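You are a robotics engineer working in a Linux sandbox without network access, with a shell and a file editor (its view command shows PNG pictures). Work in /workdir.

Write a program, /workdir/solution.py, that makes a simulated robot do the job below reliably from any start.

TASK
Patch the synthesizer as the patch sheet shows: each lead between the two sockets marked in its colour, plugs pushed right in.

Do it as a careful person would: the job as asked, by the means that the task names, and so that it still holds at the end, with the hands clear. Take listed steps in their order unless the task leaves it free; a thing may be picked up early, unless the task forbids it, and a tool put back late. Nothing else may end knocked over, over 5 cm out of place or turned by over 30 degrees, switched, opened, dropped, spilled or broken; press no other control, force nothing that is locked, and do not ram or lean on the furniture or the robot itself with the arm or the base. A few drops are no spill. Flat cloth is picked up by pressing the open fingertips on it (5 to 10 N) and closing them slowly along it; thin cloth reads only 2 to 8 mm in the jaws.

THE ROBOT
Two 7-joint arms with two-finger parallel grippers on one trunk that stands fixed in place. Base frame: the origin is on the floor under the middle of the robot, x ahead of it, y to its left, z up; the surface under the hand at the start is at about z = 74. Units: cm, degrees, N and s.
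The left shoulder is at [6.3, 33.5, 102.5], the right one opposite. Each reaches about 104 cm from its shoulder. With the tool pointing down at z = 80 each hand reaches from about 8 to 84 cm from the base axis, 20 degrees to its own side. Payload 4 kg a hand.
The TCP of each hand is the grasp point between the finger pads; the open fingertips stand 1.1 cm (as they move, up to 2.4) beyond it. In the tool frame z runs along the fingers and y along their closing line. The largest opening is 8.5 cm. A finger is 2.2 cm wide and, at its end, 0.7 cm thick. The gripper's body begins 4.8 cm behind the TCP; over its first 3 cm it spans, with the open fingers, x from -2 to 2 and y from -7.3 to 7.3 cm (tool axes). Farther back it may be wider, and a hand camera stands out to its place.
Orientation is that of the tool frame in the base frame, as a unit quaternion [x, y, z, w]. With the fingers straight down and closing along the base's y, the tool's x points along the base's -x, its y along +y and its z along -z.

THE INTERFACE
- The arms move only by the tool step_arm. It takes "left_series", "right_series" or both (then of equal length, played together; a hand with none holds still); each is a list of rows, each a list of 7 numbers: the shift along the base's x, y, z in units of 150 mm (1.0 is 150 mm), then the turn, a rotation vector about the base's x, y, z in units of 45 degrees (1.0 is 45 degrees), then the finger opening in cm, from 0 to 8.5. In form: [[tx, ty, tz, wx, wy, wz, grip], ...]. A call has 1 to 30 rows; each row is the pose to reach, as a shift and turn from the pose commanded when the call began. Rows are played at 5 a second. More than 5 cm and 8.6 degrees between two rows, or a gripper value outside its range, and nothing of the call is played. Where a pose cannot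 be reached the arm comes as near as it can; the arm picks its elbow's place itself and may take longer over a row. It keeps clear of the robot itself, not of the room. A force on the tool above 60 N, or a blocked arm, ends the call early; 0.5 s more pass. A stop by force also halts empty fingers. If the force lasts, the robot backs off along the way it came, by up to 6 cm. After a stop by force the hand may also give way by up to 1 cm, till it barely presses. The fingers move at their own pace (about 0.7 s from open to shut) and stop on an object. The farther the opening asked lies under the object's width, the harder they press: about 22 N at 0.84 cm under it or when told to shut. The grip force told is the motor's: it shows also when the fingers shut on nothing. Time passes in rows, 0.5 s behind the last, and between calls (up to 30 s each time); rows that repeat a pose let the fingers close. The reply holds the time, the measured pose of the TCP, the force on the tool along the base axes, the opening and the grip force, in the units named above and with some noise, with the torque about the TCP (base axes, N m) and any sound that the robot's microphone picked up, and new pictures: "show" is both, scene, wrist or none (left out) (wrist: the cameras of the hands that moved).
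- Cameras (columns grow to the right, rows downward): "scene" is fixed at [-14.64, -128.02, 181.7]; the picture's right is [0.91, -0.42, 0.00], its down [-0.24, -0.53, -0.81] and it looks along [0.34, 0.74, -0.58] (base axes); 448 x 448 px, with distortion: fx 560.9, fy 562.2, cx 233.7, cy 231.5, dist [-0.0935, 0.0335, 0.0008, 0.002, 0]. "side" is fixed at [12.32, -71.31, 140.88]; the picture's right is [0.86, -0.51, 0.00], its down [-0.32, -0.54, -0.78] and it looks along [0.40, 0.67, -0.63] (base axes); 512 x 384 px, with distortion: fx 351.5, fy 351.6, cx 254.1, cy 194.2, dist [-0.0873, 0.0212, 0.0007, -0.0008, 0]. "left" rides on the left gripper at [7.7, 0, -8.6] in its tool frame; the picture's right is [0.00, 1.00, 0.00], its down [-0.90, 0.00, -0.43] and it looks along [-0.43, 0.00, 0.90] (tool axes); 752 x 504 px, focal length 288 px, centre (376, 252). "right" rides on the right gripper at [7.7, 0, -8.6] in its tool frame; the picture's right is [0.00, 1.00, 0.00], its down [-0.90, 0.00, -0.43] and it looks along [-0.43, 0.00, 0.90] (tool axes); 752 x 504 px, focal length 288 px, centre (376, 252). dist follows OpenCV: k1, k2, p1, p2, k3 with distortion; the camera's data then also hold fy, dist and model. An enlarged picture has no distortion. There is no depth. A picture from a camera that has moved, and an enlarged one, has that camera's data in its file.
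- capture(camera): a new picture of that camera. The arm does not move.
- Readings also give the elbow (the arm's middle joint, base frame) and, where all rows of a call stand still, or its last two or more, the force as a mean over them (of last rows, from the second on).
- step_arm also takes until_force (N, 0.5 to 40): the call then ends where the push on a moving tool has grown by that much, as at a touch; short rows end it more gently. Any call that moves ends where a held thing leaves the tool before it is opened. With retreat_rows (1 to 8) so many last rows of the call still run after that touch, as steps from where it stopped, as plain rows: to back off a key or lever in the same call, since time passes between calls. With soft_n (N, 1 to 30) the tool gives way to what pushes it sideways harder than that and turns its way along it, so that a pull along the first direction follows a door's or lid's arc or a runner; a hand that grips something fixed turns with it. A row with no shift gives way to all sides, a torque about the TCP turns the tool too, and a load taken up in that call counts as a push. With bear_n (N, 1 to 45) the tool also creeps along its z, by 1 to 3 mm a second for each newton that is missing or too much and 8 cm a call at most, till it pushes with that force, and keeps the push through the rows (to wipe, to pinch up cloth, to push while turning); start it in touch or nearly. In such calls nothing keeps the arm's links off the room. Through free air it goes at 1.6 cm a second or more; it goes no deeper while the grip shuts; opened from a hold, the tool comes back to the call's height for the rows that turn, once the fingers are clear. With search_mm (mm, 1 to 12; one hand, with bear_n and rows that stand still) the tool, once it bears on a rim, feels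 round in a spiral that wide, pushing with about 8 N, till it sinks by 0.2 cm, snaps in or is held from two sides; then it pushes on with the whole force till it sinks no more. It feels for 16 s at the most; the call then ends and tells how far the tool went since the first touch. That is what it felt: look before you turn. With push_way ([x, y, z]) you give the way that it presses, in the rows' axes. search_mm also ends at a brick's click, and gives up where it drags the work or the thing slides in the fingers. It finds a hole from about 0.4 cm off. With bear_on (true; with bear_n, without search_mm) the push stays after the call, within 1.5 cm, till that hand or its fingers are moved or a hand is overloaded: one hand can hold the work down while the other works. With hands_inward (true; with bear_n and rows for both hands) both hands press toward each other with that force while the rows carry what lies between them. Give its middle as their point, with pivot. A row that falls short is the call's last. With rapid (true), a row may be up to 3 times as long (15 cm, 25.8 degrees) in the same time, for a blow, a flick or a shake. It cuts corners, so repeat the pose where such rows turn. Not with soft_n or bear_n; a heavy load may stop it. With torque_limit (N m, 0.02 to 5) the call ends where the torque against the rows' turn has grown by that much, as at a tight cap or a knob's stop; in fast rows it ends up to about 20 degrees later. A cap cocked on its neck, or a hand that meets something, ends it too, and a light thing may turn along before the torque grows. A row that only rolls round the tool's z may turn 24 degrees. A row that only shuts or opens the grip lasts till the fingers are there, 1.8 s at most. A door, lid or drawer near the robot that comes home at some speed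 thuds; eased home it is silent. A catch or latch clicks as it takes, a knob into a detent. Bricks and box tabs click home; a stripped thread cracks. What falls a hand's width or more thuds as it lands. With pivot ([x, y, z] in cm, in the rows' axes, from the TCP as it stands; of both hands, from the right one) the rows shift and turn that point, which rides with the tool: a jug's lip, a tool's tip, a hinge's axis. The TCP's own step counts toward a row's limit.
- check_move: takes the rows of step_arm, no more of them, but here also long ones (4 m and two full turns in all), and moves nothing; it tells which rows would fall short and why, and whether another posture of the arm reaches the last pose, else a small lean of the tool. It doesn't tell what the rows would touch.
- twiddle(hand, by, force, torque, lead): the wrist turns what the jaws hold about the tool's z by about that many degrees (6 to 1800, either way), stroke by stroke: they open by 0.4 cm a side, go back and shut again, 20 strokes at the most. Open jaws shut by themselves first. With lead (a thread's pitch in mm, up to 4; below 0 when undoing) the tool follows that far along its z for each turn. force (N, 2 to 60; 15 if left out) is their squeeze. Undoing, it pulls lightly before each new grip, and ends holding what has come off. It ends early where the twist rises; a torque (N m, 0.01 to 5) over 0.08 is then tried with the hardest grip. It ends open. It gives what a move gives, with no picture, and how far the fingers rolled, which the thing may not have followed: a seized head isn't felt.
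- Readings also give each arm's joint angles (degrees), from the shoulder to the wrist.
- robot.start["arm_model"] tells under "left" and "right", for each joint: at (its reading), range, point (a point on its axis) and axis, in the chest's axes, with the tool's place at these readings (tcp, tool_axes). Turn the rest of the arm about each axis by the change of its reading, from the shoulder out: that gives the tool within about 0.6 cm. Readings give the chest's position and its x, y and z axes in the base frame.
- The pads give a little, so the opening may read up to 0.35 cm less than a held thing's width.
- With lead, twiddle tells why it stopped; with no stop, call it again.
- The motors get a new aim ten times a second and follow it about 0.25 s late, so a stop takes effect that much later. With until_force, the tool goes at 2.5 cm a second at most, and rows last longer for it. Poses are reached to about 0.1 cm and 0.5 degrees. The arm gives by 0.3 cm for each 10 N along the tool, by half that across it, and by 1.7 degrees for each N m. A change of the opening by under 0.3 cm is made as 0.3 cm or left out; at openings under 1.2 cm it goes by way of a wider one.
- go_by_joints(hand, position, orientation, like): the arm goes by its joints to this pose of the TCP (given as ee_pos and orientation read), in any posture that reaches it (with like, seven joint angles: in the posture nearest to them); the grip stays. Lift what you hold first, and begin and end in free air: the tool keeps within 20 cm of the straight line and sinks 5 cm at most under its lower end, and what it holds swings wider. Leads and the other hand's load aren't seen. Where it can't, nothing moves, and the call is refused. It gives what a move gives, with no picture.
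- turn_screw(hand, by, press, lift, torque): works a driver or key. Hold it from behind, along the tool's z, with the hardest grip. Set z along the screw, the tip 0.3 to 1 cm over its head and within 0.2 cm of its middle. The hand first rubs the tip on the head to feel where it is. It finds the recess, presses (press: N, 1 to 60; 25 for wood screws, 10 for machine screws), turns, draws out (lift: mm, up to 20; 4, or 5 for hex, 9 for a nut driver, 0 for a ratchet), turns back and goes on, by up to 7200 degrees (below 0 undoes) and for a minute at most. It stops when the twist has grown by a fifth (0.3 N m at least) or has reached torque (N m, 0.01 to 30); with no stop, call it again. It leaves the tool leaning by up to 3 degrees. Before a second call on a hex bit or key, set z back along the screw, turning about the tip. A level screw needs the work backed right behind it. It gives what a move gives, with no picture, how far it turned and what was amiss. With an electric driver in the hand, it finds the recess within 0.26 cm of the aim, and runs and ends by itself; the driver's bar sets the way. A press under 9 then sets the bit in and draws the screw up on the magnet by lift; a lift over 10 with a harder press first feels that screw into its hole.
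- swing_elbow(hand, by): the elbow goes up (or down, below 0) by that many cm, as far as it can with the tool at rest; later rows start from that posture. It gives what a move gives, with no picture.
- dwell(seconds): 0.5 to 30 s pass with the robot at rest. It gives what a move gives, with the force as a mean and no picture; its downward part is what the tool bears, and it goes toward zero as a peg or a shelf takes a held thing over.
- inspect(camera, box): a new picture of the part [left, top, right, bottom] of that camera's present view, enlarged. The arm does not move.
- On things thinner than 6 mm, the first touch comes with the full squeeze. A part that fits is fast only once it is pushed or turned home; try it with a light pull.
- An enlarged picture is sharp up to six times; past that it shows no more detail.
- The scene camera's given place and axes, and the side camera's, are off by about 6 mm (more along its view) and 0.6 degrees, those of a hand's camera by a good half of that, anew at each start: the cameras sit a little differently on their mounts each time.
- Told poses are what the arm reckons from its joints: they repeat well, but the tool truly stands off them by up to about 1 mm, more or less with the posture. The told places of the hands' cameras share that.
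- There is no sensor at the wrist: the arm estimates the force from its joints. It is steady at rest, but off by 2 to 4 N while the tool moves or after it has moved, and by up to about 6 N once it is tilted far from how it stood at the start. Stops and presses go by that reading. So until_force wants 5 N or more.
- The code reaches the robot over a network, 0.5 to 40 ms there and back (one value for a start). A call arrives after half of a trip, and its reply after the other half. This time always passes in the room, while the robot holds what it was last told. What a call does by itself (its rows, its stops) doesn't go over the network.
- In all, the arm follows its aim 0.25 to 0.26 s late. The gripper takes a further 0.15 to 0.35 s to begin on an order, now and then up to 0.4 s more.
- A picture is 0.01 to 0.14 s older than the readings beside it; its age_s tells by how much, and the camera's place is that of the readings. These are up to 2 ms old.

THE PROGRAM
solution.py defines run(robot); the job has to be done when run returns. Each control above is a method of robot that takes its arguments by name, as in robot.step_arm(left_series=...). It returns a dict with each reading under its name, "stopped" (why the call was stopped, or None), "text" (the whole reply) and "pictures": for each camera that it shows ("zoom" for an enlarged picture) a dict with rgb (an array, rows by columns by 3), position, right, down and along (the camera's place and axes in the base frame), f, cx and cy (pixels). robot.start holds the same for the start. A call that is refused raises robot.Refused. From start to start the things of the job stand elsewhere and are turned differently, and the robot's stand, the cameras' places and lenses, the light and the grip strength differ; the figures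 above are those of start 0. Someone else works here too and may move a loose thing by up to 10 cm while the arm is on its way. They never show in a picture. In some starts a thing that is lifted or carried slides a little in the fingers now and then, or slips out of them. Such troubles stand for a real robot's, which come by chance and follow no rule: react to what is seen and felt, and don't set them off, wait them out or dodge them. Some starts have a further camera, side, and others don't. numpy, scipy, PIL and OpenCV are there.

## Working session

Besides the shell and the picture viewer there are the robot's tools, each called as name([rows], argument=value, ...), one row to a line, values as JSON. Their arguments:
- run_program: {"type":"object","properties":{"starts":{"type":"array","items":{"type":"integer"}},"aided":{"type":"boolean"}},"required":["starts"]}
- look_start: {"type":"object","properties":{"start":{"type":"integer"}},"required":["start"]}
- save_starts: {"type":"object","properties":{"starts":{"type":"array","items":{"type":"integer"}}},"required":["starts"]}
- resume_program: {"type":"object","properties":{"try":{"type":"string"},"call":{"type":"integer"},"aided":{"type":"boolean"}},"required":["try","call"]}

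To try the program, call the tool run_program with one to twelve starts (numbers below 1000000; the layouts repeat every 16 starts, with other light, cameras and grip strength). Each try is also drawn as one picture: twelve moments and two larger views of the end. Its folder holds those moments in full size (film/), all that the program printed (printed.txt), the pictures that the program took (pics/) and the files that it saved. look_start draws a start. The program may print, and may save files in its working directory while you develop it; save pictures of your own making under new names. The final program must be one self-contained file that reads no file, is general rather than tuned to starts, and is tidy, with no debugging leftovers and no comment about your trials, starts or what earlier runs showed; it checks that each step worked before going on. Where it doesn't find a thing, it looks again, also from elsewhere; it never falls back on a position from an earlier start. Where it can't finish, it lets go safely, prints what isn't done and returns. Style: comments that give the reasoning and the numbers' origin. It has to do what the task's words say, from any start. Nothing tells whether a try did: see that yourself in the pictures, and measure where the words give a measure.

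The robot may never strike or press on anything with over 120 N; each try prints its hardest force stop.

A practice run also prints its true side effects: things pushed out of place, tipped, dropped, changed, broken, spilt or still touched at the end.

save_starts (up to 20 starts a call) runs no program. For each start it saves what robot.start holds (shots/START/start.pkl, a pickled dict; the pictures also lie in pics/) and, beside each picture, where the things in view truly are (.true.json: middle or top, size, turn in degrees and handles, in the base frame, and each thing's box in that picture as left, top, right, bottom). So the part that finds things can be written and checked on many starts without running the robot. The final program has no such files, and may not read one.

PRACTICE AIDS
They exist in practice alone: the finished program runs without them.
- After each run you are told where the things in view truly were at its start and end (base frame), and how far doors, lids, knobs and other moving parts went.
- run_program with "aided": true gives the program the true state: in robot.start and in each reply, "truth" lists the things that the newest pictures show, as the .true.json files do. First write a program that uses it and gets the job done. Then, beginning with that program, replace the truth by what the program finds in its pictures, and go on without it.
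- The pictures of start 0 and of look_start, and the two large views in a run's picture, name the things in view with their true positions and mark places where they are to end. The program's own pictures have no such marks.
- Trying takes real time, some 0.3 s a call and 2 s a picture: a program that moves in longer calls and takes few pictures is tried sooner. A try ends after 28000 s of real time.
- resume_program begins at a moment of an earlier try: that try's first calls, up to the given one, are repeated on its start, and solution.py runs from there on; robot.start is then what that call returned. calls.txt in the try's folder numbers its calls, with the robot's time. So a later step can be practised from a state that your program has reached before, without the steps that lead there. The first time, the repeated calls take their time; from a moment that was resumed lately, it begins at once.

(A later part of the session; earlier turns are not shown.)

```bash
cd /workdir/dev; sed -n 1,450p p6_task.py
```

```text
# ---------------------------------------------------------------------------
# The job
# ---------------------------------------------------------------------------
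# Where the pads take a plug (cm from its tip). On the pin the 2.2 cm wide finger
# stays clear of the barrel. On the barrel the fingertips end 0.5 cm behind its
# face, so that they stay off the panel when the plug is right in.
GRIP_ON_PIN, GRIP_ON_BARREL = 1.35, 5.3
PAD = 1.2               # a point well within the pads, along the tool from the TCP
SLANT = 20.0            # the barrel crosses the left tool's axis, so the cable passes the palm
GIVING = (90.0, 45.0)   # the right hand's yaw and lean that turn the tail up toward the left hand
HANGING = 34.5          # from the held plug's tail down to the free plug's tip
STEP_TRIES, LEAD_TRIES, JOB_TRIES, ROUNDS = 3, 12, 40, 3


class Job:
    """What is known of the table, and the steps that patch a lead."""

    def __init__(self, robot):
        self.rig = Rig(robot)
        self.left, self.right = Hand(self.rig, "left"), Hand(self.rig, "right")
        self.table = TABLE_Z
        self.panel = self.sheet = None
        self.patch = {}         # colour: its two sockets, in the order of plugging
        self.plugs = {}         # socket: the colour of the plug that is in it
        self.raised = []        # the sockets whose plugs did not look right in
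        self.left_at = {}       # colour: where its lead last lay on the table
        self.trapped = set()    # the colours whose cables run in under the sheet
        self.retry = 0          # how often the present step has failed
        self.failures = 0       # how often any step has failed

    def choice(self, *options):
        """The first option at first, and another each time that the step has failed."""
        return options[self.retry % len(options)]

    # ----- Looking round -----------------------------------------------------
    def survey(self):
        left, right = self.left, self.right
        for hand in (right, left):
            hand.travel(hand.position, hand.eased(hand.yaw, hand.position), hand.lean)
            hand.unwind()
            hand.travel(np.append(hand.position[:2], self.table + 38), hand.yaw)
        right.travel(np.array([46, -35, self.table + 38]), 100)
        self.locate_panel()
        self.read_patch()
        self.touch_panel()
        self.panel = self.calibrate(left, [(45, -10, 32), (90, 25, 28), (180, 0, 24),
                                           (215, 10, 28)], doubt=[3, 3, 0.05, 3])
        self.park_left()
        self.calibrate(right, [(100, 30, 32), (140, 20, 25), (110, 35, 23)], doubt=[0.1] * 4)

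    def locate_panel(self):
        """It may stand anywhere in view, facing the robot more or less."""
        z = self.table + PANEL_HEIGHT
        for x, y in np.roll([(42, 22), (48, 8), (45, 36), (42, -5)], -self.retry, 0):
            place = np.array([x, y, self.table + 39])
            self.left.travel(place, self.left.eased(0, place))
            view = self.left.look()
            self.panel = find_panel(view, z, Panel([x - 2, y + 8, z], 0), 32, np.arange(-60, 61, 4), {})
            if self.panel and len(find_rings(view, self.panel)) >= 8:
                return
        raise Trouble("the synthesizer was not found")

    def sight_sheet(self):
        """Find where the sheet stands and what it traps; returns what is marked on it."""
        for back, right, lean in ((9, 16, 35), (5, 10, 35), (6, 23, 30), (0, 15, 42), (14, 19, 25)):
            place = self.panel.point(right, back, 29)
            self.left.travel(place, max(self.panel.yaw, bearing(place - self.left.shoulder) + 10), lean)
            view = self.left.look()
            reading = read_sheet(view, self.table, 45)
            if reading:
                self.sheet, marks = reading
                self.trapped = {colour for colour in marks if self.sheet.traps(view, colour)}
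                LOG('  sheet', self.sheet.corner, bearing(self.sheet.back), self.trapped)
                return marks
        raise Trouble("the patch sheet could not be read")

    def read_patch(self):
        """Each lead gets its left plug first, so that its cable trails behind the
        left hand, and the leads follow from left to right."""
        pairs = {colour: sorted(pair) for colour, pair in self.sight_sheet().items()}
        self.patch = dict(sorted(pairs.items(), key=lambda item: (item[1][1][0], item[1][0])))

    def touch_panel(self):
        """Feel the panel's height with shut fingers, midway between four sockets."""
        left = self.left
        left.grip = 0
        left.travel(self.panel.point(3.5 * COLUMN_PITCH, ROW_PITCH / 2, 14), 150)
        left.shift(-9 * UP, touch=6)
        touched = not left.shift(-4 * UP, pace=0.15, touch=5)
        height = left.position[2] - FINGERTIP
        left.shift(6 * UP)
        left.grip = 8.5
        left.shift(8 * UP)
        LOG('  touch', height)
        if not touched or abs(height - self.panel.origin[2]) > 1.5:
            raise Trouble("the panel was not felt where it was seen")
        self.panel.origin[2] = height
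        self.table = height - PANEL_HEIGHT

    def calibrate(self, hand, attitudes, doubt):
        """Find how a hand's camera is seated; returns the panel as it sees it."""
        sightings = []
        for yaw, lean, distance in attitudes:
            view = hand.aim(self.panel.point(15, ROW_PITCH / 2), yaw, lean, distance)
            # Near the known place only: a cropped view might match a column off.
            _, panel = match_panel(view, self.panel.origin[2], self.panel.middle(), 2.5,
                                   self.panel.yaw + np.arange(-4, 4.1))
            rings = find_rings(view, panel, 0.9)
            if len(rings) >= 6:
                sightings.append((view.picture, rings))
        if len(sightings) < len(attitudes) - 1:
            raise Trouble(f"the {hand.name} camera saw too few sockets")
        mount, panel, misfit = calibrate(sightings, self.panel, doubt)
        LOG('  mount', hand.name, mount.round(5).tolist(), panel.origin, panel.yaw, misfit)
        if misfit > 1.0 or np.linalg.norm(mount[:3]) > 2.0:
            raise Trouble("the pictures of the panel disagree")
        hand.mount = mount
        return panel

    def follow_panel(self):
        """The synthesizer is light: a cable or a person may have moved it, by
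        10 cm at most. Returns how far its sockets have gone."""
        for hand in (self.left, self.right):
            panel = find_panel(hand.look(), self.panel.origin[2], self.panel, 12,
                               np.arange(-32, 33, 4), self.plugs)
            if panel is not None:
                break
        else:
            raise Trouble("the synthesizer's sockets were not seen")
        gone = max(np.linalg.norm(panel.socket(s) - self.panel.socket(s)) for s in SOCKETS)
        LOG('  panel', gone)
        if gone > 0.25:     # less is within one picture's error
            self.panel = panel
        return gone

    def station(self):
        """Where leads change hands: over the table beside the synthesizer, so
        that a lead that slips falls where it can be picked up again."""
        edge = min(self.panel.point(CASE[1], back)[1] for back in CASE[2:])
        return np.array([np.clip(self.panel.middle()[0] - 2, 40, 44), edge - 14, self.table + 38])

    def park_left(self):
        self.left.travel(self.panel.point(2, 3, 36), 110)

    def park_right(self):
        self.right.travel(self.station() + (0, -16, -4), GIVING[0])

    # ----- Picking a lead up -------------------------------------------------
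    def look_down(self, area, yaw):
        self.right.grip = 8.5
        self.right.unwind()
        return self.right.aim(np.append(area[:2], self.table), yaw, -5, 42)

    def areas(self, colour):
        """Where to look, and with which yaw: where the lead was left, then all over the table."""
        looks = [(self.station()[:2] + (x, y), yaw) for x, y, yaw in np.roll(
            [(0, -12, 180), (-4, -30, 150), (2, 4, 130), (14, -14, 200), (0, 22, 130)],
            -(self.retry // 2), 0)]
        return [(self.left_at[colour], 150)] + looks if colour in self.left_at else looks

    def scan(self, colour, area, yaw):
        """The loose plugs of a colour round a point, each with the level that it
        lies on; the most accessible comes first."""
        view = self.look_down(area, yaw)
        found = [(score - self.awkwardness(view, plug, level), plug, level)
                 for level in (self.table, self.panel.origin[2])
                 for score, plug in find_plugs(view, colour, level, area, 35)
                 if self.is_loose(view, plug, level)]
        LOG('  found', [(round(float(s), 2), p.tip, round(bearing(p.axis))) for s, p, _ in found])
        return [entry[1:] for entry in sorted(found, key=lambda entry: -entry[0])]

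    def seek(self, colour):
        for area, yaw in self.areas(colour):
            if found := self.scan(colour, area, yaw):
                return self.choice(*found)
        raise Trouble("no loose plug was found")

    def is_loose(self, view, plug, level):
        """Neither print on the sheet, nor in a socket, nor beside a knob."""
        pin = plug.at(GRIP_ON_PIN)
        if self.sheet.hides(view, plug.middle()) or self.astride(plug, level) is None:
            return False
        if level == self.table:
            return self.panel.outside(pin) > 2
        return self.panel.outside(pin) < 0 and self.panel.local(pin)[1] < KNOB_ROW - 4

    def awkwardness(self, view, plug, level):
        """A penalty for cables under the fingers, a close case and a leaning grip."""
        footprint = lattice(plug.at(GRIP_ON_PIN), np.cross(UP, plug.axis), plug.axis,
                            np.linspace(-1.9, 1.9, 20), np.linspace(-1.3, 1.0, 12))
        clutter = sum(view.sample(mask, footprint).mean() for mask in colour_masks(view).values())
        return (4 * clutter + 0.1 * np.clip(8 - self.panel.outside(plug.tip), 0, 8)
                + 0.02 * abs(self.astride(plug, level)[4]))

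    def astride(self, plug, level, at=GRIP_ON_PIN):
        """The right hand's pose astride a lying plug, camera on the tip's side.
        It leans only as far as the elbow needs; None if that does not help."""
        yaw = self.right.wound(bearing(-plug.axis), plug.tip)
        for lean in (0, -4, 4, -8, 8, -12, 12, -16, 16, -20, 20):
            # The fingertips reach 0.55 cm past the plug's axis, 0.15 short of the table.
            place = plug.at(at) - (FINGERTIP - 0.55) * attitude(yaw, lean)[:, 2]
            place[2] = max(place[2], level + 0.1 + finger_drop(lean))
            pose = self.right.pose(place, yaw, lean)
            if self.right.reaches(pose):
                return pose
        return None

    def grasp(self, colour, plug, level, at):
        """Look closely at a lying plug and take it by its pin or its barrel."""
        right = self.right
        width = 2 * (PIN_RADIUS if at < PIN_END else BARREL_RADIUS)
        grip = self.astride(plug, level)
        right.grip = width + 1.6
        right.move([*grip[:2], self.table + 30], right.eased(grip[3], grip[:3]), 0)
        views = []
        for side in (-5, 5):
            right.move(grip[:3] + 18 * UP + side * heading(right.yaw + 90), lean=grip[4])
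            views.append(right.look_closely(plug.middle(), 6))
        plug, score = fit_plug(views, colour, plug, lying(level, 0.4, 0.15), gates=WIDE_GATES)
        LOG('  plug', plug.tip, plug.axis, score); TRUTH(colour, plug)
        grip = self.astride(plug, level, at)
        if score < 0.4 or grip is None:
            raise Trouble("the plug was not seen again from close by")
        grip[3] = wrap(grip[3], right.yaw - 180)
        right.go(grip + (0, 0, 6, 0, 0))
        right.go(grip + (0, 0, 2, 0, 0), touch=7)
        right.go(grip, pace=0.4, touch=6)
        if right.position[2] > grip[2] + 0.3:
            raise Trouble("the fingers came down on something")
        if abs(right.set_grip(0) - width) > 0.15:
            right.let_go()
            raise Trouble("the fingers did not shut on the plug")
        return plug

    def pick(self, colour):
        self.park_left()
        plug, level = self.seek(colour)
        # A lead lies folded in two, so it reaches 15 cm beyond its plugs' tails.
        if colour in self.trapped or self.sheet.distance(plug.at(PLUG_END + 8)) < 10:
            self.park_right()
            self.sight_sheet()
            self.park_left()
            if colour in self.trapped:
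                self.pull_free(colour, plug)
                self.park_left()
                plug, level = self.seek(colour)
        plug = self.grasp(colour, plug, level, GRIP_ON_PIN)
        self.right.hold(plug, GRIP_ON_PIN)
        self.left_at[colour] = plug.at(PLUG_END)[:2]

    def pull_free(self, colour, near):
        """A cable under the sheet is wedged between the board and its base, far
        tighter than the light stand holds to the table. So the left hand stops
        the stand while the right draws the cable out along the foot."""
        right, sheet = self.right, self.sheet
        found = self.scan(colour, near.middle() + (-6, -4, 0), 150)
        if not found:
            raise Trouble("the trapped lead was not seen again")
        plug, level = max(found, key=lambda entry: entry[0].tip @ sheet.right)
        plug = self.grasp(colour, plug, level, GRIP_ON_BARREL)
        # Round the left hand, then on until the cable must be out. The last leg
        # points a little backward, so that the pull passes close to the stop.
        path = [sheet.from_corner(*place, 4.3) for place in ((12, -10), (20, 1.5), (35, 3.5))]
        try:
            right.shift(1.8 * UP)
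            reach = (plug.tip - sheet.corner) @ sheet.back / (plug.axis @ sheet.back)
            if (plug.at(reach) - sheet.corner) @ sheet.right > -1:
                # This strand passes beside the stand. The other is held 4.5 cm
                # from the corner at most, and its slack makes room for the left hand.
                room = np.clip(CABLE_LENGTH + PLUG_END - reach - 6.5, 10, 17)
                path[0] = sheet.from_corner(room, -5, 4.3)
                right.move(path[0], touch=8)
            else:
                right.move(lean=25)
            self.stop_stand()
            for point in path:
                self.haul(point)
        finally:
            # The cable stretches by 0.35 cm for each newton and would fling the plug.
            back = unit((sheet.corner - right.position) * (1, 1, 0))
            right.shift(0.35 * right.force * back, pace=1)
            right.move([*right.position[:2], self.table + 0.4 + finger_drop(right.lean)], touch=6)
            right.let_go()
            self.left_at[colour] = (right.position[:2] + sheet.corner[:2]) / 2
            right.shift(26 * UP)
        self.left.shift(0.8 * sheet.right)
        self.withdraw()
        self.park_right()
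        self.sight_sheet()
        if colour in self.trapped:
            raise Trouble("the cable still runs under the sheet")

    def stop_stand(self):
        """Set the shut left fingers beside the board's edge, 2 cm above the cable.
        They hook a little behind it, or their taper would wedge it off."""
        left = self.left
        place = self.sheet.from_corner(2.1, 3.0, 4.5)
        yaw = bearing(self.sheet.back) + 8
        lean = next((lean for lean in range(15, 45, 5) if left.reaches(left.pose(place, yaw, lean))), 45)
        along = attitude(yaw, lean)[:, 2]
        left.grip = 0
        left.travel(place + 20 * UP - 10 * along, yaw, lean)
        if not (left.move(place - 7 * along, touch=10) and left.move(place, pace=0.6, touch=10)):
            raise Trouble("the fingers did not get beside the sheet")

    def haul(self, goal):
        """Pull the right hand to a point. A wedged cable creeps out under a steady
        20 N, and each cm adds some 4 N. Short steps set that pull, because after
        a stop by force the left hand would give way too."""
        right = self.right
        yaw = min(right.yaw, bearing(goal - right.shoulder) + 372)     # short of the wrist's stop
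        end = right.within_reach(right.pose(goal, yaw, 8))
        for _ in range(40):
            way = end - right.pose()
            length = np.linalg.norm(way[:3])
            if length < 1:
                return
            if right.force > 22:
                self.rig.call("dwell", seconds=5)
            else:
                step = np.clip((25 - right.force) / 8, 0.7, min(length, 2))
                right.go(right.pose() + way * step / length, pace=0.3, touch=35)
            LOG('  haul', right.position, right.force, self.left.position)
        raise Trouble("the cable does not come out from under the sheet")

    def lift(self, hand):
        """Straight up until the free plug hangs clear of all that stands below.
        A lead that snags stops the move."""
        clearance = 14 if self.panel.outside(hand.position) < 5 else 6
        height = self.table + HANGING + clearance
        if hand.position[2] < height - 2:
            top = np.array([np.clip(hand.position[0], 40, 48), hand.position[1], height])
            if not hand.move(top, hand.eased(hand.yaw, top), -10 if hand is self.left else 0, touch=9):
                raise Trouble("the lead is caught on something")

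    # ----- From hand to hand -------------------------------------------------
    def barrel_grip(self, plug):
        """The left hand's pose on the barrel of the plug in the right hand."""
        yaw = self.left.wound(self.right.yaw, plug.tip)
        tilt = np.degrees(np.arctan2(-plug.axis @ heading(yaw), -plug.axis[2]))
        # The two tools must stay 67 degrees apart, or the left camera meets the right hand.
        slant = min(SLANT, tilt + self.right.lean - 67)
        if slant < -4 or tilt > 100:
            raise Trouble("the plug has turned too far in the fingers")
        lean = slant - tilt
        return self.left.pose(plug.at(GRIP_ON_BARREL) - PAD * attitude(yaw, lean)[:, 2], yaw, lean)

    def sight_given(self, colour):
        """The plug in the right hand as the left camera sees it. Two views from
        either side fix its distance and slope, which one view leaves open."""
        left, right = self.left, self.right
        guess = right.plug
        pads = guess.at(GRIP_ON_PIN)
        lean = np.clip(SLANT - angle_between(guess.axis, -UP) + self.choice(0, -20, -10), -60, -22)
        axes = attitude(right.yaw, lean)
        left.grip = 4.0
        views = []
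        for side in (-5, 5):
            left.travel(guess.at(GRIP_ON_BARREL) + axes @ (0, side, -10), right.yaw, lean)
            views.append(left.look_closely(guess.middle(), 5))

        def pinched(plug):
            """The pin may have slid between the pads, but it still lies flat on them."""
            return np.append((plug.at(GRIP_ON_PIN) - pads) / 0.7, plug.axis @ right.axes[:, 1] / 0.05)

        best = (None, 0.0)
        for sag in (0, 20, -20, 45, 70):
            if best[1] < 0.75:
                start = guess.turned(pads, turn(right.axes[:, 1], sag))
                best = max(best, fit_plug(views, colour, start, pinched, gates=WIDE_GATES),
                           key=lambda fit: fit[1])
        if best[1] < 0.45:
            raise Trouble("the plug was not seen in the right hand")
        plug = best[0]; LOG('  handing', plug.tip - guess.tip, angle_between(plug.axis, guess.axis), best[1]); TRUTH(colour, plug)
        return best[0]

    def take_over(self, colour):
        left, right = self.left, self.right
        plug = self.sight_given(colour)
        right.hold(plug, GRIP_ON_PIN)
        grip = self.barrel_grip(plug)
        back = np.append(-attitude(*grip[3:])[:, 2], (0, 0))
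        left.go(grip + 8 * back)
        left.go(grip + 3 * back)
        if not left.go(grip, pace=0.6, touch=8) or abs(left.set_grip(0) - 2 * BARREL_RADIUS) > 0.2:
            left.set_grip(4.0)
            left.go(grip + 9 * back)
            raise Trouble("the left fingers missed the barrel")
        left.hold(plug, GRIP_ON_BARREL)
        right.let_go()
        right.shift(-7 * right.axes[:, 2])

    def hand_over_first(self, colour):
        right = self.right
        self.lift(right)
        # A tug on the cable turns the plug down in the fingers. More lean makes up for it.
        sag = np.degrees(np.arctan2(-right.held.axis[2], right.held.axis[0]))
        right.travel(self.station(), GIVING[0], np.clip(25 + sag, GIVING[1], 85))
        self.take_over(colour)

    def hand_over_second(self, colour):
        self.right.go(self.waiting_pose(self.patch[colour][0]))
        self.take_over(colour)
        self.park_right()

    def sight_hanging(self, colour, yaw):
        """Turn the left hand to a yaw and find the plug that hangs below it."""
        left, right = self.left, self.right
        # The cable leaves the fingers in a bow of 4.5 cm. Kinks shorten it.
        left.travel(self.station() + (-1, 5.5, 7) - 4.5 * heading(yaw), yaw, -25)
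        middle = (left.plug.at(PLUG_END) + 4.5 * heading(yaw)
                  + (BARREL_MIDDLE - HANGING + self.choice(1, 7, 4)) * UP)
        before = middle - 13 * heading(GIVING[0])
        if right.lean < 60:     # the wrist stays high until the hand is nearly there
            right.move(before + 10 * UP, lean=60)
        views = []
        for side in (-4, 4):
            right.move(before + (side, 0, 0), lean=90)
            views.append(right.look_closely(middle, 11))
        plug, score = find_hanging(views, colour, middle, 11)
        if score < 0.5 or plug.tip[2] < self.table + 9.5:
            raise Trouble("the free plug was not seen hanging")
        LOG('  hanging', plug.middle() - middle, round(angle_between(plug.axis, -UP)), round(bearing(plug.axis)), score); TRUTH(colour, plug)
        return plug

    def catch(self, colour):
        """Take the pin of the plug that hangs below the left hand, with the
        right hand lying level; its camera is then 10 cm lower."""
        left, right = self.left, self.right
        right.grip = 8.5
        right.unwind()
        right.travel(self.station() + (-3, -14, -6), *GIVING)
        self.lift(left)
        ahead, yaw = heading(GIVING[0]), 160
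        for _ in range(3):
            plug = self.sight_hanging(colour, yaw)
            # The hand must be square to the pin, yet its wrist cannot sink below
            # its fingers. The pads set a plug straight that leans sideways.
            lean = 90 + np.degrees(np.arctan2(plug.axis @ ahead, -plug.axis[2]))
            sideways = abs(plug.axis @ right.axes[:, 1])
            if lean < 102 and sideways < 0.45:
                break
            # The plug turns with the left hand, which reaches here from 50 to 215.
            turned = np.clip(wrap(yaw + bearing(-ahead) - bearing(plug.axis), -48), 50, 215)
            if abs(turned - yaw) < 15:
                break
            yaw = turned
        if not 15 < lean < 112 or sideways > 0.8:
```

```bash
cd /workdir/dev; sed -n 451,881p p6_task.py
```

```text
            raise Trouble("the free plug hangs askew")
        lean = np.clip(lean, 30, 90)
        right.grip = 4.0 + 2 * sideways
        along = attitude(GIVING[0], lean)[:, 2]
        place = plug.at(GRIP_ON_PIN) - PAD * along
        right.move(place - 5 * along, lean=lean)
        right.move(place, pace=1)
        if abs(right.set_grip(0) - 2 * PIN_RADIUS) > 0.15:
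            right.let_go()
            right.shift(-8 * along)
            raise Trouble("the fingers missed the hanging pin")
        right.hold(plug, GRIP_ON_PIN)
        # Both hands come to one height, which gives the cable slack.
        self.carry(self.station() * (1, 1, 0) + (0, 6, self.panel.origin[2]))

    # ----- Plugging in -------------------------------------------------------
    def carry(self, below):
        """Both hands, each with a plug, to 27 cm above a point at the panel's level."""
        self.rig.move({self.left: self.left.pose(below + 27 * UP, 180, -5),
                       self.right: self.right.pose(self.beside(below) + 23 * UP, *GIVING)})

    @staticmethod
    def beside(point):
        """15 cm leave room between the hands and slack in the cable. Nearer
        to the trunk than 29 cm the right elbow could not fold enough."""
        return np.array([max(point[0] - 4, 29), point[1] - 15, point[2]])

    def waiting_pose(self, socket):
        return self.right.pose(self.beside(self.panel.socket(socket)) + 16 * UP, *GIVING)

    def upright(self, tip, yaw):
        """The left hand's pose that stands its plug upright with the tip at a point."""
        held = self.left.held
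        lean = np.degrees(np.arctan2(held.axis[0], held.axis[2]))
        return self.left.pose(tip - attitude(yaw, lean) @ held.tip, yaw, lean)

    def way_in(self, colour, socket):
        """The left hand's yaw at a socket. The cable leaves the hand along this
        bearing and must head for its other end, or it winds round a finger.
        For the second plug it is turned toward the back, so that the loop
        falls away from the sockets that are still to come."""
        first, second = self.patch[colour]
        if socket == first:
            return self.choice(190, 170, 210)
        toward = bearing(self.panel.socket(first) - self.panel.socket(second))
        return wrap(toward, 0) - self.choice(40, 10, 60)

    def check_grip(self, colour):
        """Allow for a plug that has slid along in the left fingers."""
        left = self.left
        front = barrel_front(left.look_closely(left.plug.at(PIN_END), 4), colour, left.plug)
        LOG('  front', front); TRUTH(colour, left.plug)
        if front is not None:
            left.held.tip -= (front - PIN_END) * left.held.axis

    def plug_first(self, colour):
        socket = self.patch[colour][0]
        self.carry(self.panel.socket(socket))
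        self.follow_panel()
        self.check_grip(colour)
        above = self.upright(self.panel.socket(socket) + 3 * UP, self.way_in(colour, socket))
        if not self.rig.move({self.left: above, self.right: self.waiting_pose(socket)}, touch=10):
            raise Trouble("the way down to the socket is blocked")
        self.insert(colour, socket)

    def plug_second(self, colour):
        left = self.left
        first, socket = self.patch[colour]
        yaw = self.way_in(colour, socket)
        # As high as the cable allows, less 5 cm for its bends.
        span = np.linalg.norm(self.panel.socket(socket) - self.panel.socket(first))
        height = np.clip(np.sqrt(max(0, (CABLE_LENGTH - 5) ** 2 - span ** 2)) + 5, 13, 22)
        if not left.move(self.panel.socket(socket) + height * UP, yaw, 0, touch=9):
            raise Trouble("the cable does not reach")
        self.follow_panel()
        self.check_grip(colour)
        if not left.go(self.upright(self.panel.socket(socket) + 3 * UP, yaw), touch=10):
            raise Trouble("the way down to the socket is blocked")
        self.insert(colour, socket)

    def sight_socket(self, socket):
        """The hole from close by. If a cable hides its ring, the other sockets serve."""
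        hole = self.panel.socket(socket)
        view = self.left.look_closely(hole + 2 * UP, 5)
        pixel = find_ring(view, hole)
        TRUTH(None, self.left.plug)
        if pixel is not None:
            LOG('  ring', view.on_level(pixel, hole[2]) - hole)
            return view.on_level(pixel, hole[2])
        LOG('  ring None')
        if self.follow_panel() > 1:
            raise Trouble("the synthesizer has been moved")
        return self.panel.socket(socket)

    def feel_tip(self, spot):
        """Touch the bare panel with the pin. The camera tells the tip's direction
        well but not its distance; the touch tells that to 0.1 cm. A touch that
        is far off is repeated, as a cable's pull can stop the hand too."""
        left = self.left
        left.go(self.upright(spot + 1.2 * UP, left.yaw), pace=1, touch=8)
        for _ in range(3):
            touched = not left.shift(-2.6 * UP, pace=0.2, touch=5)
            ray = left.plug.tip - left.position - left.axes @ CAMERA_PLACE
            error = ray * (spot[2] - left.plug.tip[2]) / ray[2]
            LOG('  touch', error, left.held.tip)
            left.shift(0.8 * UP)
            if not touched or abs(error[2]) > 1.1:
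                break
            left.held.tip += error @ left.axes
            if abs(error[2]) < 0.25:
                return
        raise Trouble("the pin did not touch the panel where it should")

    def insert(self, colour, socket):
        """From 3 cm above the socket until the plug has snapped in."""
        left = self.left
        hole = self.sight_socket(socket)
        self.feel_tip(hole - 1.7 * heading(left.yaw + self.choice(0, 120, 240)))

        def depth():
            return hole[2] - left.plug.tip[2]

        left.go(self.upright(hole + 0.6 * UP, left.yaw), pace=1)
        # The pin slides in freely by a good 1 cm. Only then is it safe to push hard.
        left.shift(-2.6 * UP, pace=0.2, touch=6)
        LOG('  depth', depth())
        if depth() < 0.85:
            left.rest(3, bear_n=8, search_mm=6, push_way=[0, 0, -1])
            LOG('  searched', depth(), left.plug.tip - hole)
        if depth() < 0.85:
            raise Trouble("the pin did not find the socket")
        if not self.push_home(hole):
            raise Trouble("the plug did not snap in")
        self.plugs[socket] = colour
        left.let_go()
        self.withdraw()

    def push(self, hole):
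        """Down until the fingertips are all but on the panel. That is 0.7 cm past
        home, which the arm's give (0.3 cm for 10 N) turns into a firm push that
        cannot grow hard. Returns whether the plug was heard to snap in."""
        left = self.left
        left.move([*left.position[:2], hole[2] + finger_drop(left.lean) + 0.1], pace=0.25, touch=40)
        LOG('  pushed', hole[2] - left.plug.tip[2])
        return self.rig.heard("snap")

    def push_home(self, hole):
        """Without a snap the plug is askew or has slid in the fingers. Let go,
        it is stood upright by its socket, ready for a new grip."""
        left = self.left
        for _ in range(3):
            if self.push(hole):
                return True
            left.set_grip(2.5)
            left.go(self.upright(hole - 1.5 * UP, left.yaw), pace=1)
            if left.set_grip(0) < BARREL_RADIUS:
                break
        return False

    def withdraw(self):
        """Take the left hand up and out of the loops. A tall loop can catch on
        the palm or a knuckle. Then the hand comes down until it just clears the
        knobs, and steps aside so that the slack loop springs off."""
        left = self.left
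        level = self.panel.origin[2]
        low = left.pose()
        low[2] += max(0, level + KNOB_HEIGHT + 0.4 - left.lowest)
        # With a plug in the hand the cable may allow no more than 13 cm.
        height = level + (24 if left.held is None else 13)
        for step, way, twist in ((0, 0, 0), (5, 0, 0), (5, 180, 0), (5, 90, 40), (5, -90, -40),
                                 (8, 45, -40), (8, -45, 40), (8, 135, 40), (8, -135, -40)):
            if step:
                LOG('  unhook', step, way, twist)
                left.move([*left.position[:2], low[2]], touch=10)
                left.go(low, touch=10)
                left.go(low + np.append(step * heading(low[3] + way), (twist, 0)), pace=0.5, touch=8)
            if (left.shift(-5 * left.axes[:, 2], touch=8)
                    and left.go(left.within_reach(left.pose([*left.position[:2], height])), touch=8)):
                return
        raise Stuck("the left hand is caught in a loop")

    # ----- When a step fails -------------------------------------------------
    def grip_standing(self, colour, socket):
        """Take a plug that stands in its socket with the left hand."""
        left = self.left
        yaw = self.way_in(colour, socket)
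        self.park_right()
        left.grip = 3.0
        left.travel(self.panel.socket(socket) + 24 * UP, yaw)
        self.follow_panel()
        plug = seated(self.panel.socket(socket))
        along = attitude(yaw, SLANT)[:, 2]
        place = plug.at(GRIP_ON_BARREL) - PAD * along
        left.move(place - 7 * along, yaw, SLANT, touch=10)
        if not left.move(place, pace=0.6, touch=9) or abs(left.set_grip(0) - 2 * BARREL_RADIUS) > 0.2:
            left.let_go()
            raise Trouble("the plug in the socket could not be gripped")
        left.hold(plug, GRIP_ON_BARREL)

    def unplug(self, colour):
        """The other plug has fallen, perhaps among the others. Pulling this one
        out again lets the lead hang free, as after the first hand-over."""
        socket = self.filled(colour)[0]
        self.grip_standing(colour, socket)
        out = False
        try:
            out = self.left.shift(4.5 * UP, pace=0.3, touch=35)
        finally:
            if out or self.rig.heard("pop"):
                del self.plugs[socket]
            else:
                self.left.let_go()
        if socket in self.plugs:
            raise Trouble("the plug does not come out")

    def press_again(self, colour, socket):
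        """Push on a plug that has been drawn part of the way out."""
        self.grip_standing(colour, socket)
        self.push(self.panel.socket(socket))
        self.left.let_go()
        self.withdraw()

    def lay_down(self, colour, hand):
        """Put a hanging lead on the table beside the case. The free plug lands first,
        and the hand goes on by 12 cm on the way down, so that the plugs lie apart.
        The right hand reaches the lead's old place, which is clear of other leads."""
        self.lift(hand)
        spot = self.station() * (1, 1, 0) + self.table * UP
        if hand is self.right:
            spot[1] = min(spot[1], self.left_at[colour][1])
        hand.travel(spot + (-3, 0, HANGING + 3), 180)
        hand.shift(-10 * UP, touch=8)
        hand.move(spot + (9, 0, 3 + hand.position[2] - hand.lowest), touch=8)
        hand.shift(-2.5 * UP, pace=0.5, touch=6)
        hand.let_go()
        self.left_at[colour] = spot[:2]
        hand.shift(28 * UP, touch=10)

    def cable_grip(self, colour):
        """The right hand's pose astride a loose lead's cable, fingertips on the table."""
        for area, yaw in self.areas(colour):
            view = self.look_down(area, yaw)
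            for strand in find_strands(view, colour, self.table, area, 25):
                # Either way round will do; this one keeps the wrist off its stop.
                strand.axis *= -np.sign(strand.axis @ heading(160))
                grip = self.astride(strand, self.table - 0.1, 0)
                if (grip is not None and self.panel.outside(strand.tip) > 4
                        and self.sheet.distance(strand.tip) > 5
                        and not self.sheet.hides(view, strand.tip)):
                    LOG('  strand', grip)
                    return grip
        raise Trouble("no loose cable was found")

    def spread(self, colour):
        """Neither plug can be taken as they lie, perhaps one on the other. So the
        lead is lifted by its cable and laid out anew."""
        right = self.right
        self.park_left()
        grip = self.cable_grip(colour)
        self.left_at[colour] = grip[:2]
        right.grip = 3.5
        right.travel(grip[:3] + 18 * UP, *grip[3:])
        right.go(grip + (0, 0, 2, 0, 0), touch=7)
        right.go(grip, pace=0.4, touch=6)
        try:
            if right.set_grip(0) < CABLE_RADIUS / 2:
                raise Trouble("the fingers missed the cable")
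            self.lay_down(colour, right)
        finally:
            right.let_go()

    def back_off(self):
        """After a failed step: note what has slipped, and lift low hands clear."""
        left, right = self.left, self.right
        for hand in (left, right):
            hand.rest(4)
            hand.mind_elbow()
            if hand.slipped:
                hand.let_go()
        level = self.panel.origin[2]
        if left.held is not None and left.lowest < level:   # its pin may stick in a socket
            left.shift((level + 1 - left.lowest) * UP, pace=0.5, touch=25)
        if left.position[2] < level + 12:
            self.withdraw()
        if right.held is None and right.position[2] < self.table + 28:
            right.shift(-8 * right.axes[:, 2])
            right.travel(np.append(right.position[:2], self.table + 30), right.yaw, min(right.lean, 45))
        for hand in (left, right):
            if hand.held is None:
                hand.unwind()

    def start_afresh(self, colour):
        """A step keeps failing with this grip, or as the lead lies. So change that."""
        holding = [hand for hand in (self.left, self.right) if hand.held is not None]
        if len(holding) == 2:
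            # The right hand goes so high that the freed plug swings clear of the table.
            self.rig.move({self.right: self.right.pose(self.station(), *GIVING),
                           self.left: self.left.pose(self.station() + (0, 15, -10), 180, -5)})
            self.left.let_go()
            self.left.shift(-8 * self.left.axes[:, 2])
            self.park_left()
        elif holding and self.filled(colour):
            holding[0].let_go()     # it hangs on its cable
            self.back_off()
        elif holding:
            (self.park_right if holding[0] is self.left else self.park_left)()
            self.lay_down(colour, holding[0])
        elif not self.filled(colour) and colour not in self.trapped:
            self.spread(colour)

    # ----- The whole ---------------------------------------------------------
    def filled(self, colour):
        return [socket for socket in self.patch[colour] if socket in self.plugs]

    def unfinished(self):
        return [colour for colour in self.patch if len(self.filled(colour)) < 2]

    def next_step(self, colour):
        """What follows from which hands hold a plug and how many plugs are in."""
        plugs_in = len(self.filled(colour))
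        if plugs_in == 2:
            return None
        if self.left.held is not None:
            if plugs_in:
                return self.plug_second
            return self.catch if self.right.held is None else self.plug_first
        if self.right.held is not None:
            return self.hand_over_second if plugs_in else self.hand_over_first
        return self.unplug if plugs_in else self.pick

    def attempt(self, step, *arguments):
        """Whether a step worked; if not, say why."""
        try:
            LOG('STEP', *arguments, step.__name__)
            step(*arguments)
        except Trouble as trouble:
            LOG('TROUBLE', *arguments, trouble)
            self.failures += 1
            return False
        return True

    def patch_lead(self, colour):
        failures = collections.Counter()
        while ((step := self.next_step(colour)) and failures.total() < LEAD_TRIES
               and self.failures < JOB_TRIES):
            self.retry = failures[step]
            if not self.attempt(step, colour):
                failures[step] += 1
                self.attempt(self.back_off)
                if self.next_step(colour) == step and failures[step] % STEP_TRIES == 0:
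                    if not self.attempt(self.start_afresh, colour):
                        self.attempt(self.back_off)
        self.empty_hands(colour)

    def empty_hands(self, colour):
        """Put down a lead that could not be patched; let go only if that fails too."""
        for _ in range(4):
            if self.left.held is not None or self.right.held is not None:
                self.attempt(self.start_afresh, colour)
        for hand in (self.left, self.right):
            if hand.held is not None:
                self.attempt(hand.let_go)

    def inspect(self):
        """Look at every plug again, since a later cable may have tugged at it.
        Cables hide some from any one side, so the hand goes round until it has
        seen each barrel meet the panel. Sockets found empty are struck off."""
        self.park_right()
        self.left.grip = 8.5
        self.park_left()
        self.follow_panel()
        doubtful, bare = set(self.plugs), set()
        for yaw in np.roll([150, 60, 200, 105, 30, 175], -self.retry):
            if not doubtful:
                break
            spot = np.mean([self.panel.socket(socket) for socket in doubtful], 0)
            self.left.aim(spot, yaw, 22, 36)
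            view = self.left.look_closely(spot, 14)
            for socket in sorted(doubtful):
                colour, hole = self.plugs[socket], self.panel.socket(socket)
                front = barrel_front(view, colour, seated(hole))
                # A plug that is right in reads within 0.1 cm of the panel.
                if front is not None and abs(front - PIN_END) < 0.25:
                    doubtful.remove(socket)
                elif find_ring(view, hole) is not None and not stands_in(view, colour, hole):
                    bare.add(socket)
            LOG('  gaps', yaw, doubtful, bare)
        for socket in doubtful & bare:
            del self.plugs[socket]
        self.raised = sorted(doubtful - bare)

    def patch_all(self):
        """Patch, inspect and mend, until nothing is amiss or the rounds are used up.
        Returns whether the last inspection could be made."""
        for rounds in range(ROUNDS):
            for socket in self.raised:
                if not self.attempt(self.press_again, self.plugs[socket], socket):
                    self.attempt(self.left.let_go)
                    self.attempt(self.back_off)
            for colour in self.unfinished():
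                self.patch_lead(colour)
            self.retry = rounds
            inspected = self.attempt(self.inspect)
            if inspected and not self.raised and not self.unfinished():
                break
            self.attempt(self.back_off)
        return inspected


def run(robot):
    job = Job(robot)
    for job.retry in range(4):
        if job.attempt(job.survey):
            break
    else:
        print("Not done: the synthesizer and its patch sheet could not be made out.")
        return
    amiss = []
    try:
        if not job.patch_all():
            amiss.append("the plugs could not be checked at the end")
    except Stuck as reason:
        amiss.append(reason)
        for hand in (job.left, job.right):
            job.attempt(hand.let_go)
    amiss += [f"the {colour} lead is not patched" for colour in job.unfinished()]
    amiss += [f"a {job.plugs[socket]} plug does not look right in" for socket in job.raised]
    for what in amiss:
        print(f"Not done: {what}.")
    if not amiss:
        print(f"Done: {len(job.patch)} leads are patched as the sheet shows.")
```

```bash
cd /workdir/dev; cat p3_plug.py; cat xslip.py e1.py | head -80
```

```text
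# ---------------------------------------------------------------------------
# Colours and plugs
# ---------------------------------------------------------------------------
# Hue windows (degrees) after white balance, alike for print and plastic. The
# gaps leave out wood and orange cloth (15 to 30) and plum paint (310 to 340).
HUES = {"red": (-10, 11), "yellow": (33, 85), "green": (105, 170),
        "blue": (200, 243), "purple": (258, 304)}

# The coloured part's outline as two convex pieces of (distance from tip, radius).
PROFILE = ([(3.0, 0.62), (3.1, 0.70), (6.05, 0.70), (6.3, 0.60), (6.6, 0.42)],
           [(6.3, 0.46), (7.4, 0.28)])
BARREL_MIDDLE = 4.7
WIDE_GATES = (1.0, 0.5, 0.25, 0.12)     # for a fit that may start 1 cm off


def colour_masks(view):
    """A mask of each lead colour. Table, panel and gripper are grey, so the
    median of the unsaturated pixels tells the camera's cast."""
    if not hasattr(view, "masks"):
        rgb = cv2.GaussianBlur(view.rgb.astype(np.float32), (0, 0), 0.7) / 255
        hsv = cv2.cvtColor(rgb, cv2.COLOR_RGB2HSV)
        grey = rgb[(hsv[..., 1] < 0.3) & (hsv[..., 2] > 0.2)]
        if len(grey) > 1000:
            rgb = rgb / np.median(grey / grey.mean(1, keepdims=True), 0)
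        hue, saturation, value = cv2.split(cv2.cvtColor(rgb, cv2.COLOR_RGB2HSV))
        chroma = saturation * value
        view.masks = {}
        for colour, (low, high) in HUES.items():
            own = chroma * ((wrap(hue, -30) > low) & (wrap(hue, -30) < high) & (saturation > 0.2))
            # Cutting at 0.4 of the chroma close by puts the edge in the same
            # place in bright light, in shadow and in a blurred picture.
            nearby = cv2.dilate(own, disc(5))
            strong = cv2.dilate(((saturation > 0.36) & (own > 0.07)).astype(np.uint8), disc(3))
            view.masks[colour] = ((own > 0.4 * nearby) & (strong > 0)).astype(np.uint8)
    return view.masks


class Plug:
    """A plug's tip and the unit vector from its tail toward its tip."""

    def __init__(self, tip, axis):
        self.tip = np.array(tip, float)
        self.axis = unit(axis)

    def at(self, distance):
        return self.tip - distance * self.axis

    def middle(self):
        return self.at(BARREL_MIDDLE)

    def into(self, position, axes):
        return Plug((self.tip - position) @ axes, self.axis @ axes)

    def out_of(self, position, axes):
        return Plug(position + axes @ self.tip, axes @ self.axis)

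    def turned(self, pivot, rotation):
        return Plug(pivot + rotation @ (self.tip - pivot), rotation @ self.axis)

    def sideways(self):
        first = unit(np.cross(self.axis, np.eye(3)[np.argmin(abs(self.axis))]))
        return first, np.cross(self.axis, first)


def outline_gap(view, plug, pixels):
    """How far pixels lie outside (+) or inside (-) the plug's outline, in cm."""
    fan = np.linspace(0, 2 * np.pi, 32, endpoint=False)
    first, second = plug.sideways()
    circle = np.outer(np.cos(fan), first) + np.outer(np.sin(fan), second)
    gaps = []
    for piece in PROFILE:
        points = view.project(np.concatenate([plug.at(s) + r * circle for s, r in piece]))
        hull = points[cv2.convexHull(points.astype(np.float32), returnPoints=False).ravel()]
        edges = np.roll(hull, -1, 0) - hull
        normals = edges[:, ::-1] * (1, -1) / (np.linalg.norm(edges, axis=1)[:, None] + 1e-9)
        gaps.append((pixels @ normals.T - (hull * normals).sum(1)).max(1))
    depth = (plug.middle() - view.position) @ view.axes[:, 2]
    return np.minimum(*gaps) * depth / view.f


def edge_pixels(view, colour, around, radius):
    """Points on the colour's outline within `radius` cm of the ray to `around`."""
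    mask = ndimage.binary_fill_holes(
        cv2.morphologyEx(colour_masks(view)[colour], cv2.MORPH_CLOSE, disc(1)))
    rows, columns = np.nonzero(mask[:, 1:] != mask[:, :-1])
    upright = np.column_stack([columns + 0.5, rows])
    rows, columns = np.nonzero(mask[1:] != mask[:-1])
    pixels = np.concatenate([upright, np.column_stack([columns, rows + 0.5])])
    rays = view.ray(pixels)
    rays /= np.linalg.norm(rays, axis=1)[:, None]
    return pixels[np.linalg.norm(np.cross(rays, around - view.position), axis=1) < radius]


def outline_share(view, colour, plug):
    """The share of the barrel that shows the colour, and of a band round it that does not."""
    side = unit(np.cross(plug.axis, plug.middle() - view.position))
    mask = colour_masks(view)[colour].astype(np.float32)
    along = -np.linspace(3.4, 5.9, 12)
    inside = view.sample(mask, lattice(plug.tip, side, plug.axis, np.linspace(-.5, .5, 7), along))
    beside = view.sample(mask, lattice(plug.tip, side, plug.axis, np.array([-.95, .95]), along))
    return float(inside.mean()), float(1 - beside.mean())


def fit_plug(views, colour, guess, prior, gates=(0.6, 0.3, 0.15)):
    """Fit the outline to one or more pictures. `prior(plug)` gives further
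    misfits in standard deviations. Returns the plug and a score up to 1."""
    edges = [edge_pixels(view, colour, guess.middle(), 3.6) for view in views]
    first, second = guess.sideways()

    def plug_of(x):
        axis = unit(guess.axis + x[3] * first + x[4] * second)
        return Plug(guess.middle() + x[:3] + BARREL_MIDDLE * axis, axis)

    x = np.zeros(5)
    for gate in gates:
        near = [pixels[abs(outline_gap(view, plug_of(x), pixels)) < gate]
                for view, pixels in zip(views, edges)]
        if min(len(pixels) for pixels in near) < 20:
            return guess, 0.0
        near = [pixels[::len(pixels) // 250 + 1] for pixels in near]

        def misfit(x):
            plug = plug_of(x)
            parts = [prior(plug)]
            for view, pixels in zip(views, near):
                gaps = outline_gap(view, plug, pixels)
                # Edges far off the outline (cables, fingers) fade out. A whole
                # outline weighs like 30 independent points good to 0.03 cm.
                faded = gaps / np.sqrt(1 + (3 * gaps / gate) ** 2)
                parts.append(faded / 0.03 * np.sqrt(30 / len(pixels)))
            return np.concatenate(parts)

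        x = least_squares(misfit, x, jac=lambda x: slopes(misfit, x), max_nfev=15).x
    plug = plug_of(x)
    scores = []
    for view, pixels in zip(views, edges):
        gaps = abs(outline_gap(view, plug, pixels))
        filled, clear = outline_share(view, colour, plug)
        scores.append(filled * clear * (gaps < 0.07).sum() / max(1, (gaps < 0.25).sum()))
    return plug, min(scores)


def slopes(function, x, step=2e-3):
    """A Jacobian by steps large enough to pass over the outline's facets."""
    here = function(x)
    return np.column_stack([(function(x + step * e) - here) / step for e in np.eye(len(x))])


def lying(level, height=0.1, slope=0.03):
    """The prior for a plug that lies flat on the surface at `level`."""
    return lambda plug: np.array([(plug.middle()[2] - level - BARREL_RADIUS) / height,
                                  plug.axis[2] / slope])


def barrels(view, colour, centre, across, along, reach):
    """Where the colour is as thick as a barrel, taken as lying in the plane
    through `centre`; a rough plug for each place, pointing either way."""
    scale = 10
    steps = np.arange(-reach, reach, 1 / scale)
    mask = colour_masks(view)[colour].astype(np.float32)
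    flat = view.sample(mask, lattice(centre, across, along, steps, steps)) > 0.5
    # Highlights leave holes in the colour, of up to 0.5 square cm.
    gaps, _ = ndimage.label(~flat)
    flat |= np.bincount(gaps.ravel())[gaps] < 0.5 * scale ** 2
    flat = cv2.morphologyEx(flat.astype(np.uint8), cv2.MORPH_CLOSE, disc(1))
    labels, count = ndimage.label(cv2.distanceTransform(flat, cv2.DIST_L2, 5) > 0.45 * scale)
    for k in range(1, count + 1):
        rows, columns = np.nonzero(labels == k)
        if 0.15 < len(rows) / scale ** 2 < 9:
            core = np.outer(steps[columns], across) + np.outer(steps[rows], along)
            axis = np.linalg.svd(core - core.mean(0), full_matrices=False)[2][0]
            middle = centre + core.mean(0)
            yield [Plug(middle + BARREL_MIDDLE * way, way) for way in (axis, -axis)]


def find_plugs(view, colour, level, near, reach):
    """Plugs of a colour within `reach` of `near`, taken as lying at `level`;
    a list of (score, plug)."""
    centre = np.array([near[0], near[1], level + BARREL_RADIUS])
    found = []
    for guesses in barrels(view, colour, centre, heading(0), heading(90), reach):
        # The barrel's square end is the pin's; its tapered end runs into the cable.
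        fits = [fit_plug([view], colour, guess, lying(level, 0.5, 0.1), gates=(0.5, 0.2))
                for guess in guesses]
        plug, score = max(fits, key=lambda fit: fit[1] + 0.3 * cable_share(view, colour, fit[0]))
        if score > 0.3:
            found.append((score, plug))
    return found


def find_strands(view, colour, level, near, reach):
    """Places to take a lead by its cable, each as the tip of a plug that lies along
    it. First come those with nothing else close by and some 5 cm from a barrel."""
    scale = 10
    steps = np.arange(-reach, reach, 1 / scale)
    points = lattice(np.array([near[0], near[1], level + CABLE_RADIUS]), heading(0), heading(90),
                     steps, steps)
    flat = {name: view.sample(mask.astype(np.float32), points) > 0.5
            for name, mask in colour_masks(view).items()}
    labels, _ = ndimage.label(flat[colour])
    own = flat[colour] & (np.bincount(labels.ravel())[labels] > 2 * scale ** 2)    # no specks
    thick = ndimage.distance_transform_edt(own) > 0.45 * scale
    cost = (ndimage.uniform_filter(sum(flat.values()).astype(float), 5 * scale)
            + 0.01 * abs(ndimage.distance_transform_edt(~thick) / scale - 5))
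    places = points[own]
    for place in places[np.argsort(cost[own])[::10]]:
        piece = places[np.linalg.norm(places - place, axis=1) < 1.2]
        yield Plug(piece.mean(0), np.linalg.svd(piece - piece.mean(0), full_matrices=False)[2][0])


def barrel_front(view, colour, plug):
    """How far from the supposed tip the colour begins along the plug's near
    side, or None if no barrel shows there. Unlike the outline's width, this
    edge stays sharp in the shade between the fingers."""
    side = unit(np.cross(plug.axis, plug.middle() - view.position))
    near = plug.tip + (BARREL_RADIUS - 0.05) * np.cross(plug.axis, side)
    along = np.arange(0.5, PLUG_END, 0.02)
    mask = colour_masks(view)[colour].astype(np.float32)
    strip = view.sample(mask, lattice(near, side, plug.axis, np.linspace(-0.5, 0.5, 11), -along))
    # The barrel is the first stretch of colour that is 0.8 cm long. A quarter
    # of its width will do, as gloss and shade take the colour off the rest.
    solid = ndimage.binary_opening(strip.mean(1) > 0.25, np.ones(40))
    # Seen from behind, the barrel's bevel puts the edge 0.08 cm farther back.
    return float(along[solid.argmax()]) - 0.08 if solid.any() and not solid[0] else None


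def find_hanging(views, colour, guess, reach):
    """The plug that hangs within `reach` of the point `guess`, from two views,
    and its score. A kink in the cable may hold it askew."""
    rays = [[unit(pair[0].middle() - view.position)
             for pair in barrels(view, colour, guess, unit(np.cross(UP, guess - view.position)),
                                 UP, reach)] for view in views]
    axes = [-UP] + [unit(heading(way) - UP) for way in range(0, 360, 60)]
    best = (None, 0.0)
    for axis, (first, second) in itertools.product(axes, itertools.product(*rays)):
        baseline = views[1].position - views[0].position
        lengths = np.linalg.lstsq(np.column_stack([first, -second]), baseline, rcond=None)[0]
        middle = views[0].position + lengths[0] * first
        miss = np.linalg.norm(views[1].position + lengths[1] * second - middle)
        if miss < 1.5 and np.linalg.norm(middle - guess) < reach and best[1] < 0.7:
            fit = fit_plug(views, colour, Plug(middle + BARREL_MIDDLE * axis, axis),
                           lambda plug: plug.axis[:2], gates=WIDE_GATES)
            best = max(best, fit, key=lambda fit: fit[1])
    return best


def seated(hole):
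    """A plug that is right in."""
    return Plug(hole - PIN_END * UP, -UP)


def stands_in(view, colour, hole):
    return outline_share(view, colour, seated(hole))[0] > 0.55


def cable_share(view, colour, plug):
    """How much of the tail shows the colour, less how much of the pin does."""
    mask = colour_masks(view)[colour].astype(np.float32)
    side = unit(np.cross(plug.axis, plug.middle() - view.position))
    across = np.linspace(-0.15, 0.15, 3)
    tail, pin = (view.sample(mask, lattice(plug.tip, side, plug.axis, across, -np.linspace(*s, 8)))
                 for s in ((6.9, 7.8), (1.4, 2.4)))
    return float(tail.max(1).mean() - pin.max(1).mean())


_play=Rig.play; _rng=[None]; _drops=[0]
def _faulty(self,rows,**options):
    if _rng[0] is None: _rng[0]=np.random.default_rng(int(abs(sum(self.robot.start['left_ee_pos'])*1000))+int(self.robot.start['pictures']['left']['rgb'].sum())%1000)
    rng=_rng[0]
    for hand,own in rows.items():
        own=np.array(own,float)
        if hand.held is not None and hand.opening>.4 and hand.grip==0 and len(own)>3 and np.linalg.norm(own[-1,:3])*15>5 and 'push' not in _where() and 'unplug' not in _where():
            u=rng.random()
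            if u<0.05 and _drops[0]<3:
                _drops[0]+=1; k=rng.integers(1,len(own))
                LOG('TROUBLE test DROP',hand.name,_where().replace('attempt>',''))
                _play(self,{h:np.array(r,float)[:k] for h,r in rows.items()},**options)
                _play(self,{hand:[[0,0,0,0,0,0,3.5]]*6}); r=dict(_play(self,{hand:[[0,0,0,0,0,0,0]]*6}))
                if rng.random()<.7: r['stopped']='the held thing left the tool'
                return r
            if u>0.90:
                d=rng.uniform(.2,.8); g=(-UP@hand.axes)*(1,0,1); a=rng.uniform(-6,6)
                hand.held=hand.held.turned(np.array([0,0,1.2]),turn([0,1,0],a)); hand.held.tip=hand.held.tip-d*g
                LOG('  test SLIDE',hand.name,round(d,2),round(a),_where())
    return _play(self,rows,**options)
Rig.play=_faulty
def sub(f,a,b):
    s=open(f).read(); assert s.count(a)==1,(f,a,s.count(a)); open(f,'w').write(s.replace(a,b))
sub('p3_plug.py','"yellow": (35, 62)','"yellow": (33, 62)')
sub('p3_plug.py','''lattice(near, side, plug.axis, np.linspace(-0.2, 0.2, 5), -along))
    # The barrel is the first stretch of colour that is 0.8 cm long.
    solid = ndimage.binary_opening(strip.mean(1) > 0.5, np.ones(40))''','''lattice(near, side, plug.axis, np.linspace(-0.5, 0.5, 11), -along))
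    # The barrel is the first stretch of colour that is 0.8 cm long. A quarter
    # of its width will do, as gloss and shade take the colour off the rest.
    solid = ndimage.binary_opening(strip.mean(1) > 0.25, np.ones(40))''')
sub('p3_plug.py','''def barrel_front(''','''def find_strands(view, colour, level, near, reach):
    """Places to take a lead by its cable, each as the tip of a plug that lies along
    it. First come those with nothing else close by and some 5 cm from a barrel."""
    scale = 10
    steps = np.arange(-reach, reach, 1 / scale)
    points = lattice(np.array([near[0], near[1], level + CABLE_RADIUS]), heading(0), heading(90),
                     steps, steps)
    flat = {name: view.sample(mask.astype(np.float32), points) > 0.5
            for name, mask in colour_masks(view).items()}
    labels, _ = ndimage.label(flat[colour])
    own = flat[colour] & (np.bincount(labels.ravel())[labels] > 2 * scale ** 2)    # no specks
    thick = ndimage.distance_transform_edt(own) > 0.45 * scale
    cost = (ndimage.uniform_filter(sum(flat.values()).astype(float), 5 * scale)
            + 0.01 * abs(ndimage.distance_transform_edt(~thick) / scale - 5))
    places = points[own]
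    for place in places[np.argsort(cost[own])[::10]]:
        piece = places[np.linalg.norm(places - place, axis=1) < 1.2]
        yield Plug(piece.mean(0), np.linalg.svd(piece - piece.mean(0), full_matrices=False)[2][0])


def barrel_front(''')

sub('p5_hand.py','''            for hand, (start, way) in ways.items():
                if np.linalg.norm(way[:3]) > 7''','''            for hand, (start, way) in ways.items():
                if hand.slipped:
                    raise Trouble("the plug has slipped out of the fingers")
                if np.linalg.norm(way[:3]) > 7''')
sub('p5_hand.py','''    @property
    def force(self):''','''    @property
    def slipped(self):
        """The pin, the thinnest part that is held, reads 0.6 cm."""
        return self.held is not None and self.opening < 0.4

    @property
    def force(self):''')

f='p6_task.py'
sub(f,'''            if hand.held is not None and hand.opening < 0.4:''','''            if hand.slipped:''')
sub(f,'''    def scan(self, colour, area, yaw):
        """The loose plugs of a colour round a point, each with the level that it
        lies on; the most accessible comes first."""
        self.right.grip = 8.5
        self.right.unwind()
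        view = self.right.aim(np.append(area[:2], self.table), yaw, -5, 42)
''','''    def look_down(self, area, yaw):
        self.right.grip = 8.5
        self.right.unwind()
        return self.right.aim(np.append(area[:2], self.table), yaw, -5, 42)
```

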